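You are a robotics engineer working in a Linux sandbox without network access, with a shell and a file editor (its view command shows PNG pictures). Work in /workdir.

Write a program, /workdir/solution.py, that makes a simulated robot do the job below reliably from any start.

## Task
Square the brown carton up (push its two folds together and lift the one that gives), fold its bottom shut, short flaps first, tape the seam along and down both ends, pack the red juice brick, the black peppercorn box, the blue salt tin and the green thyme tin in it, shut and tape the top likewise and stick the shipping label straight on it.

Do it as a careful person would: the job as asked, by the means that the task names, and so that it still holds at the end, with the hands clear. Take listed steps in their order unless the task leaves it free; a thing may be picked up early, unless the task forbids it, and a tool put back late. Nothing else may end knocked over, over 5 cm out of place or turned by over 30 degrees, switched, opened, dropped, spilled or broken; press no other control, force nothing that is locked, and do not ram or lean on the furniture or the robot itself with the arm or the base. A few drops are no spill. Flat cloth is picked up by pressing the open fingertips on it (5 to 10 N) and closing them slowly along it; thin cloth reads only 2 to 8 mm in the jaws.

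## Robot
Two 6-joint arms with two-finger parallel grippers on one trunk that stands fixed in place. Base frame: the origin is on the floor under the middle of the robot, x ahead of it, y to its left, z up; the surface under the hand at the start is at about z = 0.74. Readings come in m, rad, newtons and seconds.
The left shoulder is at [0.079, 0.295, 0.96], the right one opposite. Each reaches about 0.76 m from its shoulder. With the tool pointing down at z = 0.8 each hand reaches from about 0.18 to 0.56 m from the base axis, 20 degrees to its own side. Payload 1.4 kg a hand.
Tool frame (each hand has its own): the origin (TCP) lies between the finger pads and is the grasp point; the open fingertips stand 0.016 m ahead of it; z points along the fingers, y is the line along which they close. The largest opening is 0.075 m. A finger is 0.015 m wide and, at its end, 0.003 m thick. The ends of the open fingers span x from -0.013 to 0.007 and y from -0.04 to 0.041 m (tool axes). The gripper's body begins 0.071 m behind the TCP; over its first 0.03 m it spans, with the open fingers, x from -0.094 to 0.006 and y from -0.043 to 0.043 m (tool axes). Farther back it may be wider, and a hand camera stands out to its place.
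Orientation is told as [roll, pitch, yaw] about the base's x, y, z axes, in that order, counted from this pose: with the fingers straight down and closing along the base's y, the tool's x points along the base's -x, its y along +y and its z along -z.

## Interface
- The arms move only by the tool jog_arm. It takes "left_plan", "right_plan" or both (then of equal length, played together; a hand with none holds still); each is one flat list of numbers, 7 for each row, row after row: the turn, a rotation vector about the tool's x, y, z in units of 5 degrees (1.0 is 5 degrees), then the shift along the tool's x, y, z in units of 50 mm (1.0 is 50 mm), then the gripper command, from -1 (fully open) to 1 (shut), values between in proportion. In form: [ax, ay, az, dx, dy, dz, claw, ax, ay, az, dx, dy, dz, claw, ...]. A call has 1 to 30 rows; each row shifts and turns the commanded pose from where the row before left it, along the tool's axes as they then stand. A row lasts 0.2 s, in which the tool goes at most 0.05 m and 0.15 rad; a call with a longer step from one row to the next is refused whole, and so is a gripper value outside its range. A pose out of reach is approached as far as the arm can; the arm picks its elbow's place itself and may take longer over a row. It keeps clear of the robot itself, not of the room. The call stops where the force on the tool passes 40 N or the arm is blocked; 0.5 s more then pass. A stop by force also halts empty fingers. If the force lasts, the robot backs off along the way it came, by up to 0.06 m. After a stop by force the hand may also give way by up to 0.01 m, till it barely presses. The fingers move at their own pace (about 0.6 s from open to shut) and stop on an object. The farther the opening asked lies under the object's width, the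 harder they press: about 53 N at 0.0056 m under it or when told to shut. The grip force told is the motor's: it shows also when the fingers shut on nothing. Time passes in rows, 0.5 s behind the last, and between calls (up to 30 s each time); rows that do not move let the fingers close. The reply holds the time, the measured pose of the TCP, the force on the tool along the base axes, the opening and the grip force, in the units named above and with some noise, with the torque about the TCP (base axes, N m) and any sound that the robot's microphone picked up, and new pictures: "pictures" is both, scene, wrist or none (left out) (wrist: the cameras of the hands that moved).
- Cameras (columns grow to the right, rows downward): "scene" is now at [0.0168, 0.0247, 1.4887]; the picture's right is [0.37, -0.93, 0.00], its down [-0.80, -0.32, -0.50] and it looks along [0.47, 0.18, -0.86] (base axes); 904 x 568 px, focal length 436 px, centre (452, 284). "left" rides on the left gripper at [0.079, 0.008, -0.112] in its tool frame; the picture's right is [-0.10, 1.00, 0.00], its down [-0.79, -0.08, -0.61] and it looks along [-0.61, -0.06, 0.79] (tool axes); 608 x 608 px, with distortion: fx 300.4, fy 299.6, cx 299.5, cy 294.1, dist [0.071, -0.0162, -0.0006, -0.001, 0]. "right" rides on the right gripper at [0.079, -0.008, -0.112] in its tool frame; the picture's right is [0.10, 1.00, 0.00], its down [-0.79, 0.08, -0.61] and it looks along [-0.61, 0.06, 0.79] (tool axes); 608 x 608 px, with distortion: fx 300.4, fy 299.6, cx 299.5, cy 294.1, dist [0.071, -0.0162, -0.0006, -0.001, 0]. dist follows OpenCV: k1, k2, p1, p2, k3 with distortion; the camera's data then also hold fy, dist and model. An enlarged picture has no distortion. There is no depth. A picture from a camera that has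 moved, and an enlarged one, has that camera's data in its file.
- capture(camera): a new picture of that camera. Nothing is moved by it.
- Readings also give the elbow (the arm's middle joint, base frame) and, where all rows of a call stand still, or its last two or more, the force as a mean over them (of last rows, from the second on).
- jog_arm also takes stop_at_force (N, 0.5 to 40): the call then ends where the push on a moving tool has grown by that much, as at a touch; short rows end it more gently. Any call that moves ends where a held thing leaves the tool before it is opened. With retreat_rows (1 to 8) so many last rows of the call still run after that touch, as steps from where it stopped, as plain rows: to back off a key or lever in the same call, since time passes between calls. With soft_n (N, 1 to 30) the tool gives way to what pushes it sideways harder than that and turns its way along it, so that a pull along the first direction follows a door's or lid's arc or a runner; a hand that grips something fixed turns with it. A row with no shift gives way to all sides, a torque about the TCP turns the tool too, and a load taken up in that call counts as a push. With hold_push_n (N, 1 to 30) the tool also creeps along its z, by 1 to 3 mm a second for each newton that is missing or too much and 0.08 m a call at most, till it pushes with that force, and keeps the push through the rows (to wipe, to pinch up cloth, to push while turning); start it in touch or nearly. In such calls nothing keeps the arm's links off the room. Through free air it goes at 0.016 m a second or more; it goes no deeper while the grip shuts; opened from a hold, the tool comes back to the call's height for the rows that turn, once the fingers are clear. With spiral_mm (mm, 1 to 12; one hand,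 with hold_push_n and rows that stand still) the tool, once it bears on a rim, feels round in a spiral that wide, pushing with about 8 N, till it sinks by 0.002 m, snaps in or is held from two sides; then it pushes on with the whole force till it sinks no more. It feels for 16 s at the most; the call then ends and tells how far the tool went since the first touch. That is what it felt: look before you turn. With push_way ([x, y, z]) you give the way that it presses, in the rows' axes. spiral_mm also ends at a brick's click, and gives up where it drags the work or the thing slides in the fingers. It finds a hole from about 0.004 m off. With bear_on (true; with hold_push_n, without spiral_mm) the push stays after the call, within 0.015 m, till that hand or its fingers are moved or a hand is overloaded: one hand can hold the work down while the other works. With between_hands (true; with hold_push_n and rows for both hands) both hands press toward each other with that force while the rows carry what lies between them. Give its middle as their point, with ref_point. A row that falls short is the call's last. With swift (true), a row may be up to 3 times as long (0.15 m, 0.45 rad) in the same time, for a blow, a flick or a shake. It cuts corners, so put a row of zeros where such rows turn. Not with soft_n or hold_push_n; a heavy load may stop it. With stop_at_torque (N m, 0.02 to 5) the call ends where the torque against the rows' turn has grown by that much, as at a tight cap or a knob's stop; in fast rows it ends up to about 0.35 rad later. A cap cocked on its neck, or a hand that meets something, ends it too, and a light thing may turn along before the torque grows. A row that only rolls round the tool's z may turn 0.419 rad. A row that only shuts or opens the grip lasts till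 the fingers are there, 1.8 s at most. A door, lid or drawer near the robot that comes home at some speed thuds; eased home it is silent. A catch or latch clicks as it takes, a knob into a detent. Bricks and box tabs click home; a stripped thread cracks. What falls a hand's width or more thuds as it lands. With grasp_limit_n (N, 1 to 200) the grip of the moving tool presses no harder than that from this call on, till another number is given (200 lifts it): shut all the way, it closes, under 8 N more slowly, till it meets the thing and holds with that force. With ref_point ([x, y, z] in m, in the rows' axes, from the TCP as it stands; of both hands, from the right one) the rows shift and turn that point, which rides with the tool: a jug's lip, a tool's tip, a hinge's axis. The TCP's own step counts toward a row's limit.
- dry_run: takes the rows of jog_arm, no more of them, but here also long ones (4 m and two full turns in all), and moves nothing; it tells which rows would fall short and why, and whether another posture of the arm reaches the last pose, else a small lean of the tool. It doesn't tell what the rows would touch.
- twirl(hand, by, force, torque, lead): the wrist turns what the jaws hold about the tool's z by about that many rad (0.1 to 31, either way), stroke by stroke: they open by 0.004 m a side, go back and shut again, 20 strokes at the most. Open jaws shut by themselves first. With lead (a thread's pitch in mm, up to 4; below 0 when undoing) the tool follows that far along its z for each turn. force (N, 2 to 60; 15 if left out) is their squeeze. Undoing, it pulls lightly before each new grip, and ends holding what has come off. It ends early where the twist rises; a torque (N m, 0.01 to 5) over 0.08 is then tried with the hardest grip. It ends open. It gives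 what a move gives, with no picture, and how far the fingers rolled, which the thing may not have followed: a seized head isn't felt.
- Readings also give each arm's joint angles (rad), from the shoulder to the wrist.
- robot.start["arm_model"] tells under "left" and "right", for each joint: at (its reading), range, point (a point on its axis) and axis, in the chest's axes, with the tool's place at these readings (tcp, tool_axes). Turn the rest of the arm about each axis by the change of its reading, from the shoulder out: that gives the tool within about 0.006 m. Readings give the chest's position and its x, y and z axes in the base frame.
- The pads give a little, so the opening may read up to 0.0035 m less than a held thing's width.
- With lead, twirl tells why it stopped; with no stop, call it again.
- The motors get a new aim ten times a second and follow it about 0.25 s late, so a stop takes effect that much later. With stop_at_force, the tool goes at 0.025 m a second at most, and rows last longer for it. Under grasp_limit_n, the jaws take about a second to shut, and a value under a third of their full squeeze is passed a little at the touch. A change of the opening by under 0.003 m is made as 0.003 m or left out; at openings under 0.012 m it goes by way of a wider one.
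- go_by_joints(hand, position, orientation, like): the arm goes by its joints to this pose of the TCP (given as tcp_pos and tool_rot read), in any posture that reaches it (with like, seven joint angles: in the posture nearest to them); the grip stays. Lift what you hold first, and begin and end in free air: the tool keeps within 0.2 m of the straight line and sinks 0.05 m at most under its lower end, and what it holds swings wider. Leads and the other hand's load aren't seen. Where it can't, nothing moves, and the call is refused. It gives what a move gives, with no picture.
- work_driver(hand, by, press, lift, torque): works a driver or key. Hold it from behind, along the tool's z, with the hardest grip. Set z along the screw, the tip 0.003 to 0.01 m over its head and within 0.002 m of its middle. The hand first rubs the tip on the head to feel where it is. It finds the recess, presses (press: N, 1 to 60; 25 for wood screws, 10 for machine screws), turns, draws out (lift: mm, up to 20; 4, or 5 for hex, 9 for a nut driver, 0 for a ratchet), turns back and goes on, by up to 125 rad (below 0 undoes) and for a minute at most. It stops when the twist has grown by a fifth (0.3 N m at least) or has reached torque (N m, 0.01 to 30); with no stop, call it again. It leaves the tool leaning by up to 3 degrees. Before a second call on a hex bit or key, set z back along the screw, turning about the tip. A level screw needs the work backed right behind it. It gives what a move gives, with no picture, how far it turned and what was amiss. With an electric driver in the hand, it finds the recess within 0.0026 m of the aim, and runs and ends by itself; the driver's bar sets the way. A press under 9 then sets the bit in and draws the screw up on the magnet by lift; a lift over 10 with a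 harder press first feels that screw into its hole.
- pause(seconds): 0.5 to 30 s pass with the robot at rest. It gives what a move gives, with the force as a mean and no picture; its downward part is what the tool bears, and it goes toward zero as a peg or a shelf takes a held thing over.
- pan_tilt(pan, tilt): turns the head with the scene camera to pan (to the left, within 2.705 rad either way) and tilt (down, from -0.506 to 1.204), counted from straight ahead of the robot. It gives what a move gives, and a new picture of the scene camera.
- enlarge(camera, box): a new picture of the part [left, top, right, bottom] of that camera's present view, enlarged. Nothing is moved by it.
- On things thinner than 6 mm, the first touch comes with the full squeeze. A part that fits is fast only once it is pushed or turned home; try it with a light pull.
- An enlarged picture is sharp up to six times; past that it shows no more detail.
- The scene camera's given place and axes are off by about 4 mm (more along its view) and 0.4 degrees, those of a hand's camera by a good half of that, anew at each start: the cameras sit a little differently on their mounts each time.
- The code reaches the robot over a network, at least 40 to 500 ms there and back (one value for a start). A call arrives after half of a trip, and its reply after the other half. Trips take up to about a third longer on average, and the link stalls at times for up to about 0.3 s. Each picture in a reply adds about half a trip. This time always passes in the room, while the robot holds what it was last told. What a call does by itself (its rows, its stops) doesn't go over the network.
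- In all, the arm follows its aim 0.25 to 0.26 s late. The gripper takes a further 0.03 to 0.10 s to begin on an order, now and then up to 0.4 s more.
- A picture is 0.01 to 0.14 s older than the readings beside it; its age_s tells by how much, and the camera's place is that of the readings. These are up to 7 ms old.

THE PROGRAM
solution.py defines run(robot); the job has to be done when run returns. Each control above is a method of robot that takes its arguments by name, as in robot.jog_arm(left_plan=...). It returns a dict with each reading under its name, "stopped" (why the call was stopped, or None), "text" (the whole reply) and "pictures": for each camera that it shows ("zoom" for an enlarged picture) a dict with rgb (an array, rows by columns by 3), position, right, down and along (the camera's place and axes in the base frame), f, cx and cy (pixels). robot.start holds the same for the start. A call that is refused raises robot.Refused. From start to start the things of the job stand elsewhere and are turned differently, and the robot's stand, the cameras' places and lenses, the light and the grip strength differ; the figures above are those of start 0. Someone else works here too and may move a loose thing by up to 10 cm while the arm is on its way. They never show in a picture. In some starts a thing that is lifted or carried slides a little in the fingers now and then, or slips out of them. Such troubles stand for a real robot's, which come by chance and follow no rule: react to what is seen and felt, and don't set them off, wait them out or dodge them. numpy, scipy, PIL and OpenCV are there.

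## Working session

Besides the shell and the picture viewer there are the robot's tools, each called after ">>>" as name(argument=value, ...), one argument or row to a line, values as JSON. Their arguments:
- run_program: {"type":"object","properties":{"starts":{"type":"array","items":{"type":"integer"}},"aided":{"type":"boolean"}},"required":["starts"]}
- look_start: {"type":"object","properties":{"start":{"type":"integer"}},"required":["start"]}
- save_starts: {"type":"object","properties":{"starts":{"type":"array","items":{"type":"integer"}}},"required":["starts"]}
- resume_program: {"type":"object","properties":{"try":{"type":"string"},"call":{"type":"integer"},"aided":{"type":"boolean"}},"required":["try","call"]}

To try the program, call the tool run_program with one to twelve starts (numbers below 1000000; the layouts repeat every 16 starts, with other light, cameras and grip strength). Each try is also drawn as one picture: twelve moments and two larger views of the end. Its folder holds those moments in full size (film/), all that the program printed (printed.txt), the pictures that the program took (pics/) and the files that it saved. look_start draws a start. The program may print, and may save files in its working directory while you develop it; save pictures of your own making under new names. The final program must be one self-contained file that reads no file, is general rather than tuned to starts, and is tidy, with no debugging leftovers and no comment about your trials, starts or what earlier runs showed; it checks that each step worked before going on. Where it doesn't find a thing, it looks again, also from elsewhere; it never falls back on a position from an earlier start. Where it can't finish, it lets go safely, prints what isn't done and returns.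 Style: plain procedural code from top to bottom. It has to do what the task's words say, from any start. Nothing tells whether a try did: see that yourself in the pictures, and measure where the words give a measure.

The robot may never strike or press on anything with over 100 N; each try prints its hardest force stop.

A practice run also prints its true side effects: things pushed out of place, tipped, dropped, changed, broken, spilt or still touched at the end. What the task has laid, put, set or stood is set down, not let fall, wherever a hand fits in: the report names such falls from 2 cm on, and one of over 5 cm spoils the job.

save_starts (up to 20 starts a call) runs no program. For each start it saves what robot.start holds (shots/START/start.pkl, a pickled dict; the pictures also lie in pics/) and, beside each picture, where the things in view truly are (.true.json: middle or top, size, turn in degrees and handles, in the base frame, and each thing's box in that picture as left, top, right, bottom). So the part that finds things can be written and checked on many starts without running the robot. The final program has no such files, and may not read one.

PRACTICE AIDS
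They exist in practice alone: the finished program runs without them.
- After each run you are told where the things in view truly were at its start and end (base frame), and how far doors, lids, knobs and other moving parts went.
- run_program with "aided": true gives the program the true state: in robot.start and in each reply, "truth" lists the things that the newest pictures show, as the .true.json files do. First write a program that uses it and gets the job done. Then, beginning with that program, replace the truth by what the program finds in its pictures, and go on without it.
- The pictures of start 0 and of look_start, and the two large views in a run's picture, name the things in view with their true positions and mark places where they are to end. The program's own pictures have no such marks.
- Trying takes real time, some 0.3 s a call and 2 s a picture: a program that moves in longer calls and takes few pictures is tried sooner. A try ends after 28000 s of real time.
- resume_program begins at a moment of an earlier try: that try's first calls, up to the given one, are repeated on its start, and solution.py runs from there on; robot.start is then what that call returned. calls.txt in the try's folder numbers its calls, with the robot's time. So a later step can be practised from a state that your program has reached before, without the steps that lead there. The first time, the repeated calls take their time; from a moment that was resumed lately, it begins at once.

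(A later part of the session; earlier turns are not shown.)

```bash
cd /workdir && cat src/f_fold.py src/j_run.py src/z_dev.py
```

```text
# ---- carrying the carton by a flap
def upper_end(K): return int(K[2, 2] > 0)
def carton_path(K, goal):
    """The carton's frames on its way between two places, just clear of the table, and a rating of the room that it has."""
    shape = S['skew'], S['flaps']
    path = [K] + [shifted(resting(between(K, goal, t), *shape), 0.02 * Z) for t in np.linspace(0, 1, 7)] + [goal]
    return path, min([clearance(panels(T, *shape)) for T in path[2::2]] + [inside(at(goal, CORNERS * V(0.065, 0.04, 0.03)))]) / 0.02
def carry_ways(goal, end):
    """The best pinch of each hand on each flap of one end, for the carton's way to this frame."""
    K = S['K']; skew, flaps = S['skew'], S['flaps']; boards = panels(np.eye(4), skew, flaps); path, room = carton_path(K, goal)
    frames = np.array([K] + path + [goal]); moving = stages([(T, skew, flaps) for T in frames])
    for k in range(4 + 4 * end, 8 + 4 * end):
        F, half = boards[k]
        def way(*how):
            T = pinch(half[0], *how); back = shifted(T, -0.05 * T[:3, 2])
            return F @ np.array([back] + [T] * len(path) + [back])
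        options = ways(way, (1, -1), (45, 60, 30, 75, 15, 90, 0, 105, -15), (0, 0.025, 0.05), (1, -1))
        for hand in HANDS:
            poses, rating = pick(hand, frames, options, 0.012, width=0.03, skip=['arm'], carton=moving[:k] + moving[k + 1:])
            yield poses, min(room, rating) - 0.1 * (flaps[end, k % 4] > -20 * D), hand
def move_carton(goal, end):
    """Pinch a flap of one end, and carry the carton to this frame."""
    (near, grip, *way, down, off), _, hand = best(max(carry_ways(goal, end), key=lambda w: w[1]))[0]
    P('  move', hand, np.round(goal[:3, 3], 3), round(heading(goal[:3, 0]) / D), round(_, 2))  # dev
    travel(hand, near, 0.045); go(hand, grip, speed=0.06); servo(hand, grip, limit=4); grab_flap(hand)
    go(hand, *way); go(hand, down, speed=0.05); servo(hand, down, limit=5); jaws(hand, 0.03)
    loc(np.eye(4), 'down')  # dev
    set_carton(goal, S['skew'], S['flaps']); go(hand, off, speed=0.06)
def standing(x, y, turn, end):
    """The frame of the carton standing with this end up."""
    return resting(frame(rz(turn) @ rx(np.pi * (1 - end)), V(x, y, 1)), S['skew'], S['flaps'])
# ---- folding the flaps of the upper end
def hinge(K, i, way=1):
    """The frame at the middle of an upper flap's hinge: z up, and x inward, or outward for the other way."""
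    T, half = panels(K, S['skew'])[i]
    return frame(rz(heading(-way * T[:3, 2])), T[:3, 3] + half[1] * Z)
def on_flap(angle, pitch, roll, camera, side, r, width):
    """The pose, in a hinge's frame, in which the outer finger's pad bears on the flap at this angle; the fingers lean inward by pitch, along the hinge by roll."""
    R = ry(-pitch * D) @ rx(roll * D) @ aim_axes(0, 0, camera * D)
    return frame(R, r * V(np.sin(angle), 0, np.cos(angle)) + BOARD / 2 * V(-np.cos(angle), 0, np.sin(angle)) + side * Y + np.sign(R[0, 1]) * R[:, 1] * width / 2)
def sweep(hand, K, i, states, width, r, pitches, rolls, sides, other=None, away=V(-0.04, 0, 0.07), sense=1):
    """The best way for this hand's outer pad to follow an upper flap through these states of the flaps, and its rating."""
    angles = [sense * f[upper_end(K), i] for f in states]
    def way(pitch, roll, side, camera):
        T = [on_flap(a, p, roll, camera, side, r, width) for a, p in zip(angles, np.linspace(*pitch, len(angles)))]
        return [shifted(T[0], V(-0.03, 0, 0.015))] + T + [shifted(T[-1], away)]
    moving = stages([(K, S['skew'], f) for f in [states[0], *states, states[-1]]])
    return pick(hand, hinge(K, i, sense), ways(way, pitches, rolls, sides, (90, -90)), 0.008, width=width, touch=['carton'], tips=12, skip=['arm'] * (other is None), carton=moving,
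                other=None if other is None else ik(OTHER[hand], other)[0])
def sides(K, flaps): return sorted(flaps, key=lambda i: -hinge(K, i)[1, 3])
def states(flaps, end, which, *rows): return [turned(flaps, end, dict(zip(which, np.array(row) * D))) for row in rows]
def follow(K, jobs, steps, hold=None, sense=1):
    """Let each hand lead its flap through these states; a job is the flap, the way, the jaws' opening and the force."""
    end = upper_end(K)
    for k, f in enumerate(steps):
        aims = {}
        for hand, (i, W, width, force) in jobs.items():
            H = hinge(K, i, sense); F = H[:3, :3] @ V(np.cos(f[end, i]), 0, -sense * np.sin(f[end, i])) * min(force, 1 + 2 * k)
            aims[hand] = bear(hand, W[k + 1], F, -np.sign(W[k + 1][:3, 1] @ H[:3, 0]) * Y * width / 2)
            if hold is not None: aims[OTHER[hand]] = bear(OTHER[hand], hold, -F * V(1, 1, 0) - 7 * Z)
        play(aims, 0.07)
        loc(K, 'fold')  # dev
        if max(norm(felt(hand)) for hand in jobs) > 16: raise Failed('a flap is stuck')
def some_flaps(end, which, degrees): return turned(np.ones((2, 4)), end, dict.fromkeys(which, degrees))
def long_flaps(end, degrees): return some_flaps(end, (0, 2), degrees)
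def ends(K): return sorted((1, 3), key=lambda i: hinge(K, i)[0, 3])
ROLLS = (0, 15, -15, 30, -30, 45, -45)
def crease_way(hand, K, flaps, i):
    """The best way for this hand to pinch an upper flap and turn it halfway in, and then to press it on down with one finger."""
    end = upper_end(K); angles = np.r_[np.linspace(flaps[end, i] / D, 54, 5), 66, 78, 88]
    def way(roll, side, camera, last):
        T = [on_flap(a * D, p, roll, camera, side, 0.056, 0.035 * (a > 55)) for a, p in zip(angles, np.r_[-angles[:5], np.linspace(-54, last, 4)[1:]])]
        return [T[0] @ offset(0, 0, -0.045)] + T + [shifted(T[-1], V(-0.03, 0, 0.09))]
    moving = stages([(K, S['skew'], turned(flaps, end, {i: a * D})) for a in [angles[0], *angles, 45]])
    return *pick(hand, hinge(K, i), ways(way, ROLLS + (60, -60), (0, 0.02, -0.02, 0.04, -0.04), (90, -90), (-15, 0, -30)), 0.008, width=0.035, touch=['carton'], tips=12, skip=['arm'], carton=moving), hand
def crease_flap(i):
    """Fold an upper flap in with one hand, which presses the carton on the table meanwhile, and let it spring back."""
    K = S['K']; H = hinge(K, i); (near, grip, *way, away), _, hand = best(max((crease_way(hand, K, S['flaps'], i) for hand in HANDS), key=lambda w: w[1]))[0]
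    travel(hand, near, 0.045); go(hand, grip, speed=0.06); servo(hand, grip, limit=4); grab_flap(hand)
    for T in way[:4]:
        push(hand, T, -7 * Z, point=at(inv(T), at(H, 0.04, 0, 0)))
        loc(K, 'turn')  # dev
    for T in way[4:]:
        push(hand, T, -5 * Z, widths={hand: 0.035})
        loc(K, 'press')  # dev
    play({hand: bear(hand, way[:3:-1])}, 0.08); go(hand, away)
    set_carton(K, S['skew'], turned(S['flaps'], upper_end(K), {i: 43 * D}))
def crease(i):
    end = upper_end(S['K'])
    persist(lambda: crease_flap(i), lambda: measure(4, some_flaps(end, [i], 12)) and S['flaps'][end, i] > 28 * D)
def locking_ways(K, flaps):
    end = upper_end(K); near, far = ends(K); long = sides(K, (0, 2))[0]; a, b = flaps[end, [near, far]] / D
    steps = states(flaps, end, (near, far), (a, b), (65, b + 3), (80, b + 10), (92, 68), (92, 82), (92, 92))
    way = np.sign(hinge(K, far)[:3, 1] @ hinge(K, long)[:3, 0])
    R, rating = sweep('right', K, far, steps, 0.075, 0.067, [(p, 0) for p in (0, -15)], -way * V(20, 25, 15, 10), [way * 0.025], away=0.1 * Z); yield R, rating, steps
    L, rating = sweep('left', K, near, steps, 0.03, 0.05, [(p, p) for p in (45, 55, 35)], ROLLS, way * V(0.012, 0.022), R[-3:-1]); yield L, rating, steps
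    steps = [turned(steps[-1], end, {long: a}) for a in np.linspace(flaps[end, long], 75 * D, 7)]
    L, rating = sweep('left', K, long, steps, 0.035, 0.055, [(p, p) for p in (45, 55, 35, 20)], ROLLS, (0, 0.015, -0.015), R[-2]); yield L, rating, steps
def lock_short_flaps():
    """Hold both short flaps down with the right hand's open fingers, and fold a long flap over them."""
    K = S['K']; end = upper_end(K); near, far = ends(K); long = sides(K, (0, 2))[0]
    (R, _, short), (L, _, _), (M, _, first) = best(*locking_ways(K, S['flaps']))
    travel('right', R[0], 0.075); travel('left', L[0], 0.03); servo('right', shifted(R[1], hinge(K, far)[:3, :3] @ V(-0.008, 0, 0.008)))
    follow(K, {'left': (near, L, 0.03, 5), 'right': (far, R, 0.075, 3)}, short)
    push('right', R[-2], -7 * Z); go('left', L[-1]); set_carton(K, S['skew'], first[0])
    loc(K, 'held')  # dev
    travel('left', M[0], 0.035); follow(K, {'left': (long, M, 0.035, 5)}, first, R[-2])
    go('right', R[-1]); park('right'); H = hinge(K, long)[:3, :3]
    push('left', shifted(M[-2], H @ V(0.002, 0, -0.016)), -8 * Z)
    loc(K, 'over')  # dev
    go('left', M[-2], M[-3], M[-1])
    set_carton(K, S['skew'], turned(short[-1], end, {long: 40 * D, near: 86 * D, far: 86 * D}))
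def shutting_ways(K, flaps):
    end = upper_end(K); left, right = sides(K, (0, 2))
    steps = [turned(flaps, end, {left: a}) for a in np.linspace(flaps[end, left], 90 * D, 4)]
    L, rating = sweep('left', K, left, steps, 0.02, 0.05, [(p, 10) for p in (25, 10)], (0, 12, -12, 24, -24), (0, -0.02, 0.02, -0.04, 0.04)); yield L, rating, steps
    steps = [turned(steps[-1], end, {right: a}) for a in np.linspace(flaps[end, right], 90 * D, 7)]
    R, rating = sweep('right', K, right, steps, 0.03, 0.052, [(p, p) for p in (45, 55, 35)], ROLLS, (0, 0.015, -0.015, 0.03, -0.03), L[-2]); yield R, rating, steps
def shut_long_flaps():
    """Hold the carton by the long flap that is down, and fold the other."""
    K = S['K']; end = upper_end(K); left, right = sides(K, (0, 2)); (L, _, first), (R, _, second) = best(*shutting_ways(K, S['flaps']))
    travel('left', L[0], 0.02); follow(K, {'left': (left, L, 0.02, 7)}, first); set_carton(K, S['skew'], second[0])
    travel('right', R[0], 0.03); follow(K, {'right': (right, R, 0.03, 6)}, second, L[-2])
    go('right', R[-3], R[-4], R[-1]); go('left', L[-3], L[-4], L[-1])
    set_carton(K, S['skew'], turned(second[-1], end, {left: 45 * D, right: 45 * D}))
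def shut_end():
    """Fold the upper end shut, short flaps first."""
    end = upper_end(S['K']); left = sides(S['K'], (0, 2))[0]
    for i in ends(S['K']): crease(i)
    mark('creased%d' % end)  # dev
    persist(lock_short_flaps, lambda: measure(1, some_flaps(end, [left], 10)) and S['flaps'][end, left] > 22 * D)
    mark('locked%d' % end)  # dev
    persist(shut_long_flaps, lambda: measure(1, long_flaps(end, 8)) and S['flaps'][end, [0, 2]].min() > 28 * D)
# ---- turning the carton over
def clasp(side, way, along):
    """A pose in the carton's frame with the open fingertips on a long wall; the fingers slant a little toward a heading in that wall."""
    z = V(np.cos(way * D), 0, np.sin(way * D)) * np.sin(14 * D) - side * np.cos(14 * D) * Y
    return frame(axes(z, side * Y), V(along, side * (WIDTH / 2 + BOARD + 0.001), 0.01))
def tipping_ways(x, y, turn):
    """The carton's way to this place, and on over its far end; and each hand's best clasp for that."""
    K = S['K']; ahead = np.sign(K[0, 0]); square = frame(rz(turn - heading(ahead * K[:3, 0])) @ K[:3, :3], V(x, y, K[2, 3]))
    path, room = carton_path(square, resting(square @ frame(ry(-ahead * 90 * D), 0 * Z), S['skew'], S['flaps'])); yield path[-1], room
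    for hand, side in zip(HANDS, np.sign(K[1, 1]) * V(1, -1)):
        def way(toward):
            T = clasp(side, toward, -0.03 * ahead); back = shifted(T, side * 0.03 * Y); W = [G @ T for G in path]
            return [frame(W[0][:3, :3], at(K, p[:3, 3])) for p in (back, T)] + W + [path[-1] @ back]
        yield pick(hand, np.eye(4), ways(way, range(0, 360, 10)), 0.012, width=0.04, skip=['arm', 'carton'])
def tip_over():
    """Take the carton between both hands by its long walls, and lay it on its far end."""
    places = list(itertools.product(np.arange(0.37, 0.52, 0.03), (0, 0.02, -0.02), V(0, 3, -3, 6, -6) * D))
    spot, rating = search(lambda p: (r for _, r in tipping_ways(*p)), places, [norm(V(x - 0.43, y)) + abs(t) / 2 for x, y, t in places])
    (goal, _), (L, _), (R, _) = best(*tipping_ways(*spot))
    P('  tip', spot, rating)  # dev
    def hold(k, force, speed=0.08):
        F = force * unit((L[k] - R[k])[:3, 3]); play({'left': bear('left', L[k], -F), 'right': bear('right', R[k], F)}, speed)
        loc(np.eye(4), k)  # dev
    travel('left', L[0], 0.04); travel('right', R[0], 0.04)
    for hand, W in zip(HANDS, (L, R)): servo(hand, between(W[0], W[1], 0.5))
    hold(1, 5, 0.03); hold(2, 6, 0.04); hold(2, 9)
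    if abs(norm(tip('left') - tip('right')) - WIDTH - 2 * BOARD) > 0.015: raise Failed('the carton is not between the hands')
    for k in range(3, len(L) - 1): hold(k, 9)
    hold(-2, 0, 0.03); play({'left': bear('left', L[-1]), 'right': bear('right', R[-1])}, 0.06)
    set_carton(goal, S['skew'], S['flaps'])
# ---- the job
def work_rating(K):
    """How well the upper end can be folded and taped with the carton in this frame."""
    end = upper_end(K); flaps = S['flaps']; creased = turned(flaps, end, {1: 48 * D, 3: 48 * D}); locked = turned(flaps, end, {1: 86 * D, 3: 86 * D, sides(K, (0, 2))[0]: 40 * D})
    yield from (way[1] for way in taping_ways(K, locked))
    yield from (way[1] + 0.3 for way in [*[crease_way('right', K, flaps, i) for i in (1, 3)], *itertools.islice(locking_ways(K, creased), 2)])
    yield from (way[1] + 0.7 for way in shutting_ways(K, locked))
def stand(end):
    """Stand the carton where the hands can work on it, with this end up."""
    spots = np.array(list(itertools.product((0.415, 0.4, 0.43), np.arange(-0.085, 0.06, 0.02), (162, 157, 167) + (-18, -23, -13) * end)))
    prices = 3 * norm(spots[:, :2] - V(0.415, -0.045)) + np.abs(spots[:, 2] % 180 - 162) / 150
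    def rate(K):
        yield carton_path(S['K'], K)[1]
        yield from work_rating(K)
        yield max(way[1] for way in carry_ways(K, end)) + 0.1
    goal, rating = search(rate, [standing(x, y, turn * D, end) for x, y, turn in spots], prices)
    def there(): return measure(4, 6) and S['K'][2, 2] * (2 * end - 1) > 0.7 and norm((S['K'] - goal)[:3, 3]) < 0.02 and norm((S['K'] - goal)[:3, 0]) < 7 * D
    persist(lambda: move_carton(goal, end), there)
def turn_over():
    persist(tip_over, lambda: measure(1, 6) and abs(S['K'][2, 2]) < 0.7)
    mark('tipped')  # dev
    stand(1)
STEPS = [('finding the things', survey), ('clearing the gun out of the way', lambda: move_gun(gun_spot())), ('squaring the carton up', square_up), ('standing it bottom up', lambda: stand(0)),
         ('folding the bottom', shut_end), ('taping the bottom', tape_seam), ('turning the carton over', turn_over), ('packing', pack), ('folding the top', shut_end), ('taping the top', tape_seam),
         ('sticking the label on', stick_label), ('putting the gun back', lambda: move_gun(S['home']['gun']))]
def run(robot):
    begin(robot)
    first = restore()  # dev
    for k, (name, step) in enumerate(STEPS):
        if k < first or k > LAST: continue  # dev
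        S['step'] = k; P('BEGIN', name, S['n'], round(S['last']['t']))  # dev
        trouble = attempt(step)
        if trouble:
            let_go(); attempt(park); print('Stopped, as %s. Not done: %s.' % (trouble, ', '.join(name for name, _ in STEPS[k:])))
            P('FAILED', name, trouble)  # dev
            return
        S['step'] = k + 1; mark('s%d' % (k + 1))  # dev
    P('DONE')  # dev
# ---- practice only
WHICH = []
def why(hand, poses, enough, skip=(), force=None, **kw):
    q, m = ik(hand, np.array(poses)); names = list(S['things']) + ['arm']; out = {'reach': (round(m.min(), 2), int(m.argmin()), np.round(q[m.argmin()], 1).tolist())} if m.min() < enough * 10 else {}
    for n in names + ['self']:
        g = gap(hand, q, skip=[k for k in names if k != n or k in skip], **kw)
        if g.min() < enough: out[n] = (round(g.min(), 3), int(g.argmin()))
    return str(out).replace('np.float64', '')
TR = {}
def truth():
    T = {t['name'].replace('brown carton ', ''): t for t in S['last'].get('truth', [])}; TR.update(T)
    return T
def show(tag=''):
    T = truth(); c = T.get('brown carton')
    P('   T', tag, (c['centre'], c['yaw'], c['tilt']) if c else None, ' '.join('%s:%.0f' % (''.join(w[0] for w in n.split()), t['now']) for n, t in sorted(T.items()) if abs(t.get('now', 0)) > 2 and n not in ('back wall',)))
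def true_frame(name): return frame(rz(TR[name]['yaw'] * D), TR[name]['centre'])
MARKS = {}
def mark(name):
    MARKS[name] = pickle.dumps(({k: v for k, v in S.items() if k not in ('robot', 'last')}, TR)); P('MARK', name, S['n'])
    pickle.dump(MARKS, open('marks.pkl', 'wb'))
def restore():
    import base64, zlib
    truth()
    if 'STATE' not in globals(): return 0
    s, t = pickle.loads(zlib.decompress(base64.b64decode(STATE[1]))); S.update(s); TR.update(t); S['sent'] = s.get('sent', dict(s['aim']))
    return S['step']
LAST = 99
import pickle
np.set_printoptions(suppress=True, precision=4, linewidth=200)
LOG = []
def P(*a):
    if not LOG: LOG.append(open('log.txt', 'w'))
    print(*a, file=LOG[0], flush=True)
def loc(C,tag):
    show(tag);P('      ',*['%s %s %s'%(h[0],np.round(at(inv(C),tip(h)),3),np.round(C[:3,:3].T@felt(h),1)) for h in HANDS])
def draw(pic,solids,name):
    im=np.ascontiguousarray(pic['rgb'].astype(np.uint8)[:,:,::-1]);im[pic['hidden']>0,0]=140
    for group in solids:
        for u in outline(pic,group)[3]: cv2.circle(im,tuple(int(a) for a in u),1,(255,255,0),-1)
    cv2.imwrite(name,im)
def report(tag,pic=None):
    T,h=S['things']['carton'][0];c=truth().get('brown carton')
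    P('  ==',tag,'front wall err',c and np.round((T[:3,3]-c['centre'])*1e3),'K',np.round(S['K'][:3,3],3),'long axis %.1f skew %.1f'%(heading(S['K'][:3,0])/D,S['skew']/D),np.round(S['flaps']/D).astype(int).tolist());show()
    if pic is not None: draw(pic,[solids(S['things']['carton'])],'fit_%03d.jpg'%S['n'])
def versus(name,T,tag=''):
    t=TR.get({'gun': 'red tape gun', 'label': 'shipping label', 'carton': 'brown carton'}.get(name, name))
    e=t and wrap(heading(T[:3,0])-t['yaw']*D-np.pi/2*(name in ('label','carton')))
    P('  at',name.split()[0],tag,np.round(T[:3,3],3),round(heading(T[:3,0])/D),*(('err',np.round((T[:3,3]-t['centre'])*1e3).astype(int),0 if 'tin' in name else round((wrap(2*e)/2 if name in ITEMS else e)/D,1)) if t else ()))
```

```bash
cd /workdir && cat src/b_see.py
```

```text
# ---- pictures
CYLINDER = np.array([level(a * D) + z * Z for a in range(0, 360, 20) for z in (-1, 1)])
HUES = {'white': V(0, 0, 0.2), 'grey': V(-0.9, 0, 1.2), 'red': V(0.18, -0.24, 0), 'green': V(-0.16, 0.38, -0.32), 'blue': V(-0.36, 0, 0.28)}
def solids(boxes, form=CORNERS): return [(T, form * half) for T, half in boxes]
def camera_frame(p): return frame(Rotation.from_matrix(np.column_stack([p['right'], p['down'], p['along']])).as_matrix(), p['position'])
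def picture(p):
    """A picture freed of distortion, with its camera's frame and matrix."""
    M = np.array([[p['f'], 0, p['cx']], [0, p.get('fy', p['f']), p['cy']], [0, 0, 1]]); rgb = np.asarray(p['rgb'], np.uint8)
    if 'dist' in p: rgb = cv2.undistort(rgb, M, np.array(p['dist'], float))
    return {'rgb': rgb.astype(np.float32), 'T': camera_frame(p), 'M': M, 'hidden': np.zeros(rgb.shape[:2], np.uint8)}
def pixel(pic, P, T=None):
    p = at(inv(pic['T'] if T is None else T), P) @ pic['M'].T
    return p[..., :2] / np.maximum(p[..., 2:], 1e-3)
def sample(image, uv, border=0):
    uv = np.asarray(np.clip(uv, -1e4, 1e4), np.float32); flat = uv.reshape(len(uv), -1, 2)
    return cv2.remap(image, flat[..., 0], flat[..., 1], cv2.INTER_LINEAR, borderValue=border).reshape(uv.shape[:-1] + image.shape[2:])
def paint(pic, bodies):
    """The mask of what these convex bodies cover."""
    mask = np.zeros(pic['hidden'].shape, np.uint8)
    for T, points in bodies:
        P = at(T, points); P = P[at(inv(pic['T']), P)[:, 2] > 0.01]
        if len(P): cv2.fillConvexPoly(mask, cv2.convexHull(np.clip(pixel(pic, P) * 8, -1e5, 1e5).astype(np.int32)), 1, shift=3)
    return mask
def hide(pic, P, r):
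    """Mark what these balls hide."""
    for c, radius in zip(at(inv(pic['T']), P), r):
        if c[2] < 0.3 * norm(c) or norm(c) < 1.05 * radius: continue
        rim = (c + CYLINDER[::2, :2] @ axes(c, Y)[:, :2].T * radius / np.sqrt(1 - radius ** 2 / dot(c, c))) @ pic['M'].T
        if rim[:, 2].min() > 0.002: cv2.fillConvexPoly(pic['hidden'], (rim[:, :2] / rim[:, 2:]).astype(np.int32), 1)
def view(camera, p):
    """A picture with its camera's corrected place, and what the robot itself hides in it."""
    pic = picture(p); pic['told'] = pic['T']
    if camera == 'scene': pic['T'] = pic['T'] @ nudge(S['head'])
    else:
        pic['q'] = joints(camera); pic['T'] = pose(camera) @ inv(reading(camera)) @ pic['T'] @ nudge(S['fix'][camera][18:])
        pic['hidden'][max(0, int(p['cy'] + 0.42 * p['f'])):] = 1
    for hand in HANDS:
        P, r = balls(hand, joints(hand), opening(hand)); n = 24 if hand == camera else None
        hide(pic, P[:n], r[:n] + (0.003 if hand == camera else 0.008))
        if hand != camera: hide(pic, BASE[hand] + np.outer((-0.04, 0.02, 0.08), Z), [0.055] * 3)
    for T, half in S['things']['plate']: pic['hidden'] |= paint(pic, [(T, GRID * (half + 0.004) + z * half * Z) for z in (-1, 1)])
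    pic['hidden'][:5] = pic['hidden'][-5:] = pic['hidden'][:, :5] = pic['hidden'][:, -5:] = 1
    return pic
def look(camera): return view(camera, call('capture', camera=camera)['pictures'][camera])
def turn_head(pan, tilt=1.0):
    pic = view('scene', call('pan_tilt', pan=pan, tilt=tilt)['pictures']['scene']); S['eye'] = {k: pic[k] for k in ('T', 'M')}
    return pic
def close_up(point, half):
    """A picture from the head, enlarged to this many metres round the point."""
    size = V(*S['size']); r = half * S['eye']['M'][0, 0] / norm(point - S['eye']['T'][:3, 3])
    if (np.abs(pixel(S['eye'], point) - size / 2) + r > size / 2).any(): turn_head(heading(point))
    r = size * min(r / size[1], 0.5)
    u = np.clip(pixel(S['eye'], point), r, size - r)
    return view('scene', call('enlarge', camera='scene', box=[int(a) for a in np.r_[u - r, u + r]])['pictures']['zoom'])
def tone(pic, name):
    """How strongly each pixel shows this colour; the print on the items is filled in."""
    if name not in pic:
        c = cv2.GaussianBlur(pic['rgb'], (0, 0), 0.8) + 10; size = int(0.006 * pic['M'][0, 0] / (pic['T'][2, 3] - TABLE)) * 2 + 1
        image = np.float32(-0.2 * np.log(c.max(-1)) if name == 'black' else c @ V(1, 0, -1) / c.sum(-1) if name == 'brown' else np.log(c) @ HUES[name])
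        pic[name] = image if name in ('brown', 'white', 'grey') else cv2.morphologyEx(image, cv2.MORPH_CLOSE, cv2.getStructuringElement(cv2.MORPH_ELLIPSE, (size, size)))
    return pic[name]
def outline(pic, bodies, step=4):
    """Points on the bodies' common outline: whose they are, where on it, the outward direction in the picture, and their pixels."""
    whose, local, normal, uv = [], [], [], []
    for k, (T, points) in enumerate(bodies):
        c = pixel(pic, at(T, points)); ring = cv2.convexHull(c.astype(np.float32), returnPoints=False)[:, 0]
        for i, j in zip(ring, np.roll(ring, -1)):
            n = min(int(norm(c[j] - c[i]) / step + 0.5), 150)
            if not n: continue
            p = points[i] + (points[j] - points[i]) * ((np.arange(n) + 0.5) / n)[:, None]
            whose += [k] * n; local.append(p); uv.append(pixel(pic, at(T, p))); normal += [unit((c[j] - c[i])[::-1] * (1, -1))] * n
    if not whose: return np.zeros(0, int), np.zeros((0, 3)), np.zeros((0, 2)), np.zeros((0, 2))
    whose, local, normal, uv = np.array(whose), np.vstack(local), np.array(normal), np.vstack(uv)
    mask = paint(pic, bodies).astype(np.float32)
    free = (sample(mask, uv + 2 * normal) + sample(mask, uv + 6 * normal) < 0.3) & (sample(mask, uv - 4 * normal) > 0.5)
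    return whose[free], local[free], normal[free], uv[free]
def edges(pic, image, uv, normal, reach):
    """Where, along each normal, the image steps down; by how much; and whether that line is in plain view."""
    w = max(2, reach // 4); t = np.arange(-reach - w, reach + w + 1.0)
    lines = uv[:, None] + t[:, None] * normal[:, None]
    run = np.cumsum(sample(image, lines), 1)
    fall = (2 * run[:, w:-w] - run[:, :-2 * w] - run[:, 2 * w:]) / w
    i = (fall * np.exp(-0.3 * (t[w:-w] / reach) ** 2))[:, 1:-1].argmax(1) + 1; k = np.arange(len(uv))
    a, b, c = fall[k, i - 1], fall[k, i], fall[k, i + 1]
    off = t[w + i] + 0.5 + np.clip(0.5 * (a - c) / np.minimum(a - 2 * b + c, -1e-6), -1, 1)
    return off, b, sample(pic['hidden'].astype(np.float32), lines, 1).max(1) < 0.5
def solve(misfit, x, spread, scale, times=3):
    """Robust least squares with a pull toward zero; spread is each unknown's likely size."""
    for _ in range(times):
        r = misfit(x); J = np.column_stack([misfit(x + 1e-3 * s * e) - r for s, e in zip(spread, np.eye(len(x)))]) / 1e-3
        w = 1 / (1 + (r / scale) ** 2) ** 2 / scale ** 2
        x = x - spread * np.linalg.solve(J.T @ (J * w[:, None]) + np.eye(len(x)), J.T @ (w * r) + x / spread)
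    return x
def fit_outline(pics, colour, shape, x, spread, reaches, camera=lambda x, pic: pic['T'], part=0.85):
    """Fit the unknowns x so that the outline of the bodies shape(x) lies on the edges of this colour; gives the share of it that does."""
    for reach in reaches:
        seen, strength, bodies, count, whole = [], [], shape(x), 0, 0
        for pic in pics:
            moved = dict(pic, T=camera(x, pic)); whose, local, normal, uv = outline(moved, bodies)
            if not len(uv): continue
            off, fall, clear = edges(pic, tone(pic, colour), uv, normal, reach); ok = clear & (fall > 0.03); count += clear.sum(); whole = max(whole, len(uv))
            seen.append((pic, whose[ok], local[ok], normal[ok], dot(uv[ok], normal[ok]) + off[ok])); strength += list(np.minimum(fall[ok] / 0.07, 1))
        if count < 12: return x, 0
        def misfit(x):
            T = np.array([b[0] for b in shape(x)])
            return np.concatenate([dot(pixel(pic, (T[k, :3, :3] @ p[..., None])[..., 0] + T[k, :3, 3], camera(x, pic)), n) - goal for pic, k, p, n, goal in seen])
        x = solve(misfit, x, spread, reach / 2.5)
    return x, dot(np.abs(misfit(x)) < reach / 2, strength) / max(count, part * whole)
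def slid(T, x):
    """A frame turned about the upright through its origin by x[2], and shifted by x[0] and x[1]."""
    return frame(rz(x[2]) @ T[:3, :3], T[:3, 3] + V(x[0], x[1], 0))
def scan(pics, colour, plates, spots, turns, margin):
    """The few frames, at these spots and turns, in which this colour best steps down across the rims of these plates."""
    rim = GRID[np.abs(GRID).max(1) > 0.99]; rim = np.vstack([rim, rim * np.where(np.abs(rim) < 1, 0.6, 1)])
    inner, outer = [np.vstack([at(T, rim * np.maximum(half + m, half / 4)) for T, half in plates]) for m in (-margin, margin)]
    score, seen = np.zeros((2, len(turns), len(spots)))
    for pic in pics:
        image = np.where(pic['hidden'], np.nan, cv2.GaussianBlur(tone(pic, colour), (0, 0), 1.5)).astype(np.float32)
        for k, turn in enumerate(turns):
            a, b = [sample(image, pixel(pic, spots[:, None] + P @ rz(turn).T), np.nan) for P in (inner, outer)]
            score[k] += np.nan_to_num(np.clip(a - b, -0.05, 0.3)).sum(1); seen[k] += np.isfinite(a - b).sum(1)
    best = []; score /= np.sqrt(seen + 1)
    for _ in range(3):
        k, i = np.unravel_index(score.argmax(), score.shape); best.append(frame(rz(turns[k]), spots[i])); score[:, norm(spots - spots[i]) < 5 * margin] = -1
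    return best
def refine(pics, colour, bodies, T, slack, part=0.85):
    """The frame near T in which the outline of these bodies fits the pictures, and the share of it that does."""
    pixels = max(pic['M'][0, 0] / norm(pic['T'][:3, 3] - T[:3, 3]) for pic in pics); size = max(norm(at(B, points)).max() for B, points in bodies)
    x, share = fit_outline(pics, colour, lambda x: [(slid(T, x) @ B, points) for B, points in bodies], np.zeros(3), V(slack, slack, slack / size) * 2, np.geomspace(max(slack * pixels, 6), max(0.004 * pixels, 4), 4).astype(int), part=part)
    return slid(T, x), share
def spread_over(T, half, step):
    """Points that cover this level rectangle."""
    return at(T, np.array(list(itertools.product(np.arange(-half[0], half[0], step), np.arange(-half[1], half[1], step), [0]))))
```

```bash
cd /workdir && cat sq.sh lg.sh; grep -n 'STEP\|MARK' runs/088_start22/log.txt | tail -20; awk '/STEP shut_long/{f=1} f' runs/088_start22/log.txt | grep -v '^#' | cut -c1-170 | head -50
```

```text
# sq.sh run_start from [width]: one-line digest
sh lg.sh $1 "$2" 400 | sed 's/^ T \([^ ]*\) (\[\([^]]*\)\], \([-0-9]*\).0, \([0-9]*\)) */\1 \3,\4 /; s/^ T \([^ ]*\) None */\1 /; s/ rw:[0-9]*//; s/== measured/M/; s/front wall err.* K/K/; s/long axis //; s/\[\[.*//; s/; the commanded.*//' | grep -vE '^ T |^ ft|^\(' | tr '\n' '|' | cut -c1-${3:-1500}; echo
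# lg.sh run_start from-pattern [lines] [grep -v pattern]
grep -vE "${4:-^(#|      |  chose|  shares|sync|left_|  search)}" runs/$1/log.txt | sed -n "/$2/,\$p" | sed 's/  */ /g; s/np.float64//g; s/\[ /[/g; s/ \]/]/g' | cut -c1-170 | head -${3:-40}
59:MARK s1 89
64:STEP carry_gun 89 115
85:MARK s2 107
90:STEP part_walls 109 178
148:STEP part_walls 136 234
242:STEP part_walls 178 311
344:MARK opened 228
345:STEP bend_walls 228 404
460:MARK s3 276
463:STEP <lambda> 276 477
490:MARK s4 290
492:STEP <lambda> 290 503
527:STEP <lambda> 307 528
562:MARK creased0 324
563:STEP lock_short_flaps 324 554
625:MARK locked0 351
626:STEP shut_long_flaps 351 597
671:MARK s5 372
STEP shut_long_flaps 351 597
  chose left [(25, 10), 24, 0, -90] 0.008 {}
  chose right [(55, 55), -15, 0.03, -90] 0.008 {}
   T fold ([0.396, -0.059, 0.869], -23.0, 90) bbf:49 lbf:85 lw:87 rbf:89 rw:87
       l [-0.004  0.034 -0.096] [-0.3 -0.3  1.3] r [-0.043 -0.404 -0.272] [-0.3 -0.1 -0.1]
   T fold ([0.394, -0.063, 0.869], -23.0, 90) bbf:62 lbf:87 lw:87 rbf:89 rw:87
       l [-0.004  0.021 -0.084] [ 0.4 -0.4  2.5] r [-0.043 -0.404 -0.272] [-0.3 -0.1 -0. ]
   T fold ([0.394, -0.063, 0.869], -23.0, 90) bbf:76 lbf:88 lw:87 rbf:89 rw:87
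       l [-0.003  0.016 -0.071] [ 0.1 -0.7  4.8] r [-0.043 -0.404 -0.272] [-0.3 -0.1 -0. ]
   T fold ([0.394, -0.062, 0.869], -23.0, 90) bbf:90 lbf:90 lw:87 rbf:90 rw:87
       l [-0.003  0.015 -0.059] [-0.7  0.1  7.9] r [-0.043 -0.404 -0.271] [-0.3 -0.1 -0.1]
   T fold ([0.394, -0.062, 0.869], -23.0, 90) bbf:90 lbf:90 lw:87 rbf:90 rw:87
       l [-0.003  0.014 -0.059] [-0.7 -0.6  7.7] r [ 0.036 -0.074 -0.116] [-2.8  4.7  2.2]
   T fold ([0.395, -0.06, 0.869], -23.0, 90) bbf:90 btf:2 fbf:8 lbf:90 lw:87 rbf:90 rw:87
       l [-0.003  0.015 -0.059] [-0.6 -2.8  7.9] r [ 0.036 -0.066 -0.107] [-1.9  7.1  2.5]
   T fold ([0.4, -0.048, 0.869], -24.0, 90) bbf:90 btf:10 fbf:9 ftf:-2 lbf:90 lw:88 rbf:90 rw:88
       l [-0.003  0.017 -0.058] [-0.4 -4.5  7.7] r [ 0.036 -0.051 -0.106] [-2.8  9.5  4.7]
   T fold ([0.407, -0.036, 0.869], -24.0, 91) bbf:90 btf:15 fbf:8 ftf:-3 lbf:90 lw:88 rbf:90 rw:88
       l [-0.003  0.016 -0.058] [-0.4 -4.5  7.5] r [ 0.034 -0.037 -0.106] [-2.9  9.5  7. ]
   T fold ([0.419, -0.014, 0.869], -23.0, 90) bbf:50 fbf:3 ftf:-4 lbf:86 lw:88 rbf:88 rw:88
       l [ 0.008  0.012 -0.037] [ 0.6 -1.2  2. ] r [ 0.032 -0.019 -0.105] [0.1 2.9 6.2]
   T fold ([0.422, -0.007, 0.869], -23.0, 90) bbf:50 ftf:-7 lbf:86 lw:88 rbf:88 rw:88
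       l [ 0.013  0.016 -0.036] [-0.2 -0.3  2.2] r [ 0.031 -0.013 -0.104] [-4.   7.8 10.5]
   T fold ([0.427, 0.001, 0.867], -23.0, 90) bbf:49 ftf:-13 lbf:86 lw:89 rbf:88 rw:89
       l [ 0.012  0.025 -0.035] [-0.3 -0.2  2.5] r [ 0.029 -0.006 -0.102] [-4.2  7.1 11.8]
  shares [0.29 0.23]
  == measured 0.85 front wall err [-2. -0. -0.] K [0.451 0.059 0.869] long axis 156.4 skew 88.2 [[50, 86, 47, 86], [1, 2, 0, 0]]
   T  ([0.42, -0.01, 0.869], -24.0, 90) bbf:48 lbf:86 lw:89
MARK s5 372
DONE
```

```bash
cd /workdir && cat src/c_find.py
```

```text
# ---- the things, and where they are
LENGTH, WIDTH, HEIGHT, FLAP, BOARD = 0.21, 0.15, 0.106, 0.0755, 0.0035
LABEL = V(0.114, 0.076)
ITEMS = {'red juice brick': V(0.085, 0.048, 0.036), 'blue salt tin': V(0.052, 0.052, 0.04), 'green thyme tin': V(0.046, 0.046, 0.038), 'black peppercorn box': V(0.068, 0.044, 0.03)}
def offset(*p): return frame(np.eye(3), p)
def panels(K, skew=np.pi / 2, flaps=np.zeros((2, 4))):
    """The carton's boards as boxes: 4 walls (front, left, back, right), their bottom flaps, their top flaps."""
    d = V(-np.cos(skew), np.sin(skew), 0) * WIDTH / 2
    ring = [-X * LENGTH / 2 - d, X * LENGTH / 2 - d, X * LENGTH / 2 + d, -X * LENGTH / 2 + d]
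    walls, lids = [], [[], []]
    for i in range(4):
        p, q = ring[i], ring[(i + 1) % 4]; u = unit(q - p); out = V(u[1], -u[0], 0); mid = (p + q + out * BOARD) / 2; h = HEIGHT / 2 - 0.004 * (i % 2)
        walls.append(box(K @ frame(np.transpose([u, Z, out]), mid), norm(q - p), 2 * h, BOARD))
        for end, up in enumerate((-1, 1)):
            c, s = np.cos(flaps[end][i]), np.sin(flaps[end][i]); v = c * up * Z - s * out
            lids[end].append(box(K @ frame(np.transpose([u, v, c * up * out + s * Z]), mid + up * h * Z + v * FLAP / 2), norm(q - p) - 0.006, FLAP, BOARD))
    return walls + lids[0] + lids[1]
def lying(C, skew):
    """The frame of the carton lying on its front wall. C is that wall's frame: x toward the top flaps, y toward the left fold."""
    R = C[:3, [1, 2, 0]]
    return frame(R, C[:3, 3] + BOARD * Z + R @ V(-np.cos(skew), np.sin(skew), 0) * WIDTH / 2)
TOP = box(offset(0, 0, -0.012), 0.7, 0.95, 0.024)
LEAFLET = box(frame(ry(-60 * D), (0.076, 0, 0.132)), 0.305, 0.42, 0.003)
ROLL, HANDLE = box(offset(0.0345, 0.0075, 0), 0.108, 0.108, 0.048), box(offset(-0.089, -0.017, 0), 0.125, 0.019, 0.028)
SHEET = box(offset(0, -WIDTH / 2, 0.005), HEIGHT + 2 * FLAP, LENGTH + WIDTH, 0.01)
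# For each kind: its colour, its height, its plates to scan for, its bodies, the turns to try, its obstacles.
KINDS = {'table': ('grey', 0, [TOP], solids([TOP]), np.arange(-60, 61, 2.5), [box(offset(0, 0, -0.1), 4, 4, 0.2), box(offset(0, 0.625, 0), 4, 0.3, 4), box(offset(0.5, 0, 0), 0.3, 4, 4), box(offset(0, -1.005, 0), 0.7, 1, 0.085)]),
         'leaflet': ('white', 0, [LEAFLET], solids([LEAFLET]), np.arange(-30, 31, 5), [LEAFLET, box(offset(0.14, 0, 0.08), 0.1, 0.42, 0.16)]),
         'label': ('white', 0.075, [box(np.eye(4), *LABEL, 0)], solids([box(np.eye(4), *LABEL, 0.0005)]), np.arange(-60, 61, 8), [box(offset(0.026, 0, -0.0375), 0.118, 0.12, 0.075), box(offset(-0.045, 0, 0), 0.024, 0.1, 0.004)]),
         'gun': ('brown', 0.029, [ROLL, HANDLE], solids([ROLL], CYLINDER) + solids([HANDLE]), np.arange(0, 360, 6),
                 [box(offset(0.0345, 0.0075, 0), 0.11, 0.11, 0.058), box(offset(0.12, -0.03, 0), 0.07, 0.065, 0.058), box(offset(-0.09, -0.017, 0), 0.13, 0.024, 0.034)]),
         'carton': ('brown', 0, [SHEET], solids(panels(lying(np.eye(4), 2 * D), 2 * D)), np.arange(-90, 90, 4), [SHEET])}
def item_kinds(name):
    """The ways in which an item can rest on the table, the upright one first."""
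    colour, size = name.split()[0], ITEMS[name]; round_ = name.endswith('tin')
    for R in (np.eye(3), rx(90 * D), ry(90 * D))[:3 - round_]:
        whole = box(np.eye(4), *np.abs(R @ size)); turns = [0] if round_ and R[2, 2] > 0.5 else np.arange(0, 180, 15)
        yield colour, whole[1][2], [whole], solids([box(frame(R, 0 * Z), *size)], CYLINDER if round_ else CORNERS), np.array(turns), [whole]
def set_thing(name, T, kind=None):
    S['at'][name] = T; S['kind'][name] = kind = kind or S['kind'][name]; S['things'][name] = [(T @ B, half) for B, half in kind[5]]
def slots_show(pics, C):
    """How dark the slots between the flat carton's flaps are, if it lies in this frame."""
    lines = at(C, np.array([[(x * side, LENGTH / 2 - WIDTH + y, 0.012) for y in np.arange(-0.012, 0.0121, 0.001)] for x in np.arange(0.065, 0.12, 0.005) for side in (1, -1)]))
    light = np.vstack([sample(np.where(pic['hidden'], np.nan, tone(pic, 'white')), pixel(pic, lines), np.nan) for pic in pics])
    return np.nansum(np.median(light, 1) - light.min(1)) / max(np.isfinite(light).all(1).sum(), 1)
def without_others(name, pics):
    """These pictures with the other things hidden that stand up from the table."""
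    others = [b for n in S['at'] if n not in (name, 'table') for b in solids(S['things'][n])]
    return [dict(pic, hidden=pic['hidden'] | paint(pic, others)) for pic in pics]
def kinds(name): return list(item_kinds(name)) if name in ITEMS else [KINDS[name]]
def likely(kind, pics, T, half):
    """The few frames in this rectangle where a thing of this kind is most likely to be, and how far off they may be."""
    colour, height, plates, _, turns, _ = kind; margin = np.clip(max(half[1] for _, half in plates) / 8, 0.009, 0.02)
    return scan(pics, colour, plates, spread_over(frame(T[:3, :3], V(*T[:2, 3], TABLE + height)), half, margin), turns * D + heading(T[:3, 0]), margin), margin
def find(name, pics, T, half):
    """Search this rectangle for a thing: its frame, the share of its outline that is seen to fit, and its kind."""
    best = None, 0, None; pics = without_others(name, pics); half_turn = frame(rz(np.pi), -WIDTH * Y)
    for kind in kinds(name):
        frames, margin = likely(kind, pics, T, half)
        for G, slack in itertools.product(frames + [G @ half_turn for G in frames if name == 'carton'], (1.3 * margin, 2.2 * margin)):
            G, share = refine(pics, kind[0], kind[3], G, slack)
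            if share > best[1] + 0.2 * (kind is not best[2]) and (name != 'carton' or slots_show(pics, G) > slots_show(pics, G @ half_turn)): best = G, share, kind
    return best
def views(hand, point, near, far, count=100000):
    """Free postures in which the hand's camera sees this point from between these distances."""
    Q = S['rng'].uniform(LOW + V(0.5, 0.7, 0.6, 0.1, 0.15, 0.1), HIGH - V(0.9, 0.6, 0.3, 0.1, 0.15, 0.1), (count, 6))
    T = fk(hand, Q) @ S['mount'][hand]; v = point - T[:, :3, 3]; d = norm(v); v = unit(v)
    ok = (d > near) & (d < far) & (dot(v, T[:, :3, 2]) > np.cos(26 * D)) & (v[:, 2] < -0.55) & (dot(v, T[:, :3, 1]) < 0.1)
    ok &= np.min([box_gap(S['things']['plate'][0], point - v * d[:, None] * t) for t in np.linspace(0.2, 1, 9)], 0) > 0.03; Q = Q[ok]
    return Q[gap(hand, Q) > 0.05]
def look_at(point):
    """A picture of this point from the nearer hand's camera, clear of the fingers, or none."""
    hand = min(HANDS, key=lambda hand: norm(point - BASE[hand])); Q = views(hand, point, 0.25, 0.45)
    if not len(Q): return []
    T = fk(hand, Q) @ S['mount'][hand]; v = unit(point - T[:, :3, 3])
    travel(hand, Q[(norm(Q - S['aim'][hand]) * 0.1 + v[:, 2] + 1.5 * dot(v, T[:, :3, 1])).argmin()], 0.075, room=0.04)
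    pic = look(hand); park(hand)
    return [pic]
def park(*hands):
    """Bring these hands, or both, out of the head's view of the table."""
    for hand in hands or HANDS:
        Q = np.array([(turn if hand == 'left' else -turn, back, 1.5, 1.25, 0, 0) for turn in (0.3, 0.15, 0, -0.15) for back in (-0.35, -0.55, -0.75)])
        q = Q[np.minimum(gap(hand, Q, skip=['arm']), 0.045).argmax() if 'table' in S['at'] else 7]
        if norm(q - S['aim'][hand]) > 0.05: travel(hand, q)
def looks(pics):
    """These pictures, then pictures with the head turned, then pictures of the table from the hands."""
    yield list(pics) or [look('scene')]
    park(); yield [turn_head(S['pan'] + turn, 1.1) for turn in (0.6, -0.6)] + [turn_head(S['pan'])]
    for x, y in ((-0.15, -0.3), (-0.2, 0.3), (0.1, -0.1), (-0.2, 0), (0.1, 0.3)) * ('table' in S['at']):
        pics = look_at(at(S['at']['table'], x, y, 0))
        if pics: yield pics
def middle_of(name):
    """The middle of a thing, and how far it reaches from there."""
    P = np.vstack([at(T, points) for T, points in solids(S['things'][name])]); middle = (P.min(0) + P.max(0)) / 2
    return middle, norm(P - middle).max()
SEEN = {'table': 0.45, 'leaflet': 0.35, 'carton': 0.4, 'label': 0.7, 'gun': 0.75}
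def hunt(name, pics=()):
    """Search for a thing all over the table; a small one is made sure of in a close-up."""
    T, half = (S['at']['table'], TOP[1]) if name != 'table' and 'table' in S['at'] else (place(0.45, -0.15, 0), V(0.35, 0.4))
    for pics in looks(pics):
        for G in likely(kinds(name)[0], without_others(name, pics), T, half)[0] if name in (*ITEMS, 'gun') and 'q' not in pics[0] else [None]:
            G, share, kind = find(name, pics, T, half) if G is None else find(name, [close_up(G[:3, 3], 0.1 if name in ITEMS else 0.18)], G, V(0.036, 0.036))
            if 'q' in pics[0] and share > 0.3: G, share, kind = find(name, look_at(G[:3, 3]) or pics, G, V(0.08, 0.08))
            P('  hunt', name, round(share, 2))  # dev
            if share > SEEN.get(name, 0.6):
                versus(name, G)  # dev
                return set_thing(name, G, kind)
    raise Failed('the %s is not to be seen' % name)
def check(name, pics, slack=0.012, part=0.85):
    """Fit a thing near its last place; gives whether it is still there."""
    colour, _, _, bodies, _, _ = S['kind'][name]; T, share = refine(without_others(name, pics), colour, bodies, S['at'][name], slack, part)
    there = share > min(SEEN.get(name, 1), 0.6)
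    if there: set_thing(name, T)
    versus(name, T, '%.2f' % share)  # dev
    draw(pics[0], [[(T @ B, p) for B, p in bodies]], 'fit_%03d_%s.jpg' % (S['n'], name.split()[0]))  # dev
    return there
def watch():
    """Look whether the loose things in view are still in their places, and find those that are not."""
    pic = look('scene'); pic['hidden'] |= paint(pic, solids(S['things']['carton']))
    for name in [name for name in S['at'] if name in (*ITEMS, 'gun')]:
        seen = without_others(name, [pic]); colour, _, _, bodies, _, _ = S['kind'][name]; T = S['at'][name]
        if sample(seen[0]['hidden'], pixel(pic, np.vstack([at(T @ B, points) for B, points in bodies])), 1).mean() > 0.25: continue
        G, share = refine(seen, colour, bodies, T, 0.01, 0.5)
        if share < 0.5 or norm((G - T)[:3, 3]) > 0.008:
            P('  watch', name, round(share, 2), np.round((G - T)[:3, 3], 3))  # dev
            locate(name)
def locate(name):
    """Measure closely where a thing is, and search for it if it is not at its last place."""
    for _ in range(3):
        middle, size = middle_of(name)
        if check(name, [close_up(middle, size + 0.03)]): return
        pics = look_at(middle)
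        if pics and check(name, pics, 0.025): return
        hunt(name)
    raise Failed('the %s cannot be made out' % name)
def calibrate_head():
    """Learn how the head's camera sits on its mount, from pictures of the flat carton with the head turned several ways."""
    C = S['at']['carton']; middle = at(C, SHEET[0][:3, 3]); bodies = KINDS['carton'][3]; pics = []
    for turn, tilt in ((0.6, 1.0), (0, 0.75), (-0.6, 1.0), (0, 1.2)):
        turn_head(heading(middle) + turn, tilt); pics.append(close_up(middle, 0.2))
    spread = np.r_[[0.35 * D] * 3, 0.003, 0.003, 0.005, 0.02, 0.02, 0.1]
    x, share = fit_outline(pics, 'brown', lambda x: [(slid(C, x[6:]) @ B, points) for B, points in bodies], np.zeros(9), spread, (24, 12, 6, 4, 4), lambda x, pic: pic['told'] @ nudge(x[:6]))
    if share > 0.5: S['head'] = x[:6]; set_thing('carton', slid(C, x[6:]))
    P('head', round(share, 2), np.round(x[:3] / D, 2), np.round(x[3:6] * 1e3, 1))  # dev
    turn_head(S['pan'])
    return share > 0.5
ARM_SPREAD = np.r_[V(1, 1, 1, 2.5, 2.5, 2.5) * D, [0.07] * 6, [0.6 * D] * 3, [0.006] * 3, [0.25 * D] * 3, [0.002] * 3]
def calibrate(hand, count=14):
    """Learn where the arm truly stands, from pictures of the flat carton that its camera takes in many postures."""
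    C = S['at']['carton']; bodies = [(C @ B, points) for B, points in KINDS['carton'][3]]; mount = S['mount'][hand]
    Q = views(hand, at(C, SHEET[0][:3, 3]), 0.27, 0.42, 300000); stops, pics = list(Q[:1]), []
    while len(stops) < min(count, len(Q)): stops.append(Q[np.min([norm((Q - q) * V(2, 2, 2, 1, 1, 0.7)) for q in stops], 0).argmax()])
    while stops:
        travel(hand, stops.pop(np.argmin([norm(q - S['aim'][hand]) for q in stops])), 0.075, room=0.04); pics.append(look(hand))
    park(hand)
    x, share = fit_outline(pics, 'brown', lambda x: bodies, np.zeros(24), ARM_SPREAD, (40, 40, 24, 12, 6, 4), lambda x, pic: links(hand, pic['q'], x)[0] @ mount @ nudge(x[18:]))
    P('calibrated', hand, len(Q), round(share, 2), np.round(x[:6] / D, 1), np.round(x[6:12], 2), np.round(x[12:15] / D, 1), np.round(x[15:18] * 1e3))  # dev
    if share > 0.5: S['fix'][hand] = x
    return share > 0.5
def survey():
    """Find the table and all that is on it, and learn the cameras' and the arms' errors."""
    S['pan'] = 0; S['things']['unseen'] = [box(offset(0, 0, TABLE), 3, 3, 0.08)]; park()
    hunt('carton', [turn_head(pan) for pan in (0.5, -0.6, 0)]); S['pan'] = heading(S['at']['carton'][:3, 3]) / 2
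    if not any(calibrate_head() or hunt('carton') for _ in range(3)): raise Failed('the head does not agree with its camera')
    pics = [turn_head(S['pan'] + turn) for turn in (0.5, -0.5, 0)]
    for name in ('table', 'leaflet', 'label'): hunt(name, pics)
    for hand in HANDS:
        for attempt in range(3):
            locate('carton'); before = S['at']['carton']; good = calibrate(hand); locate('carton')
            if good and norm((S['at']['carton'] - before)[:3, 3]) < 0.005: break
        else: raise Failed('the %s arm does not agree with its camera' % hand)
    for name in ('gun', *ITEMS): hunt(name)
    del S['things']['unseen']; S['home'] = dict(S['at']); set_carton(lying(S['at']['carton'], 2 * D), 2 * D, np.zeros((2, 4)))
```

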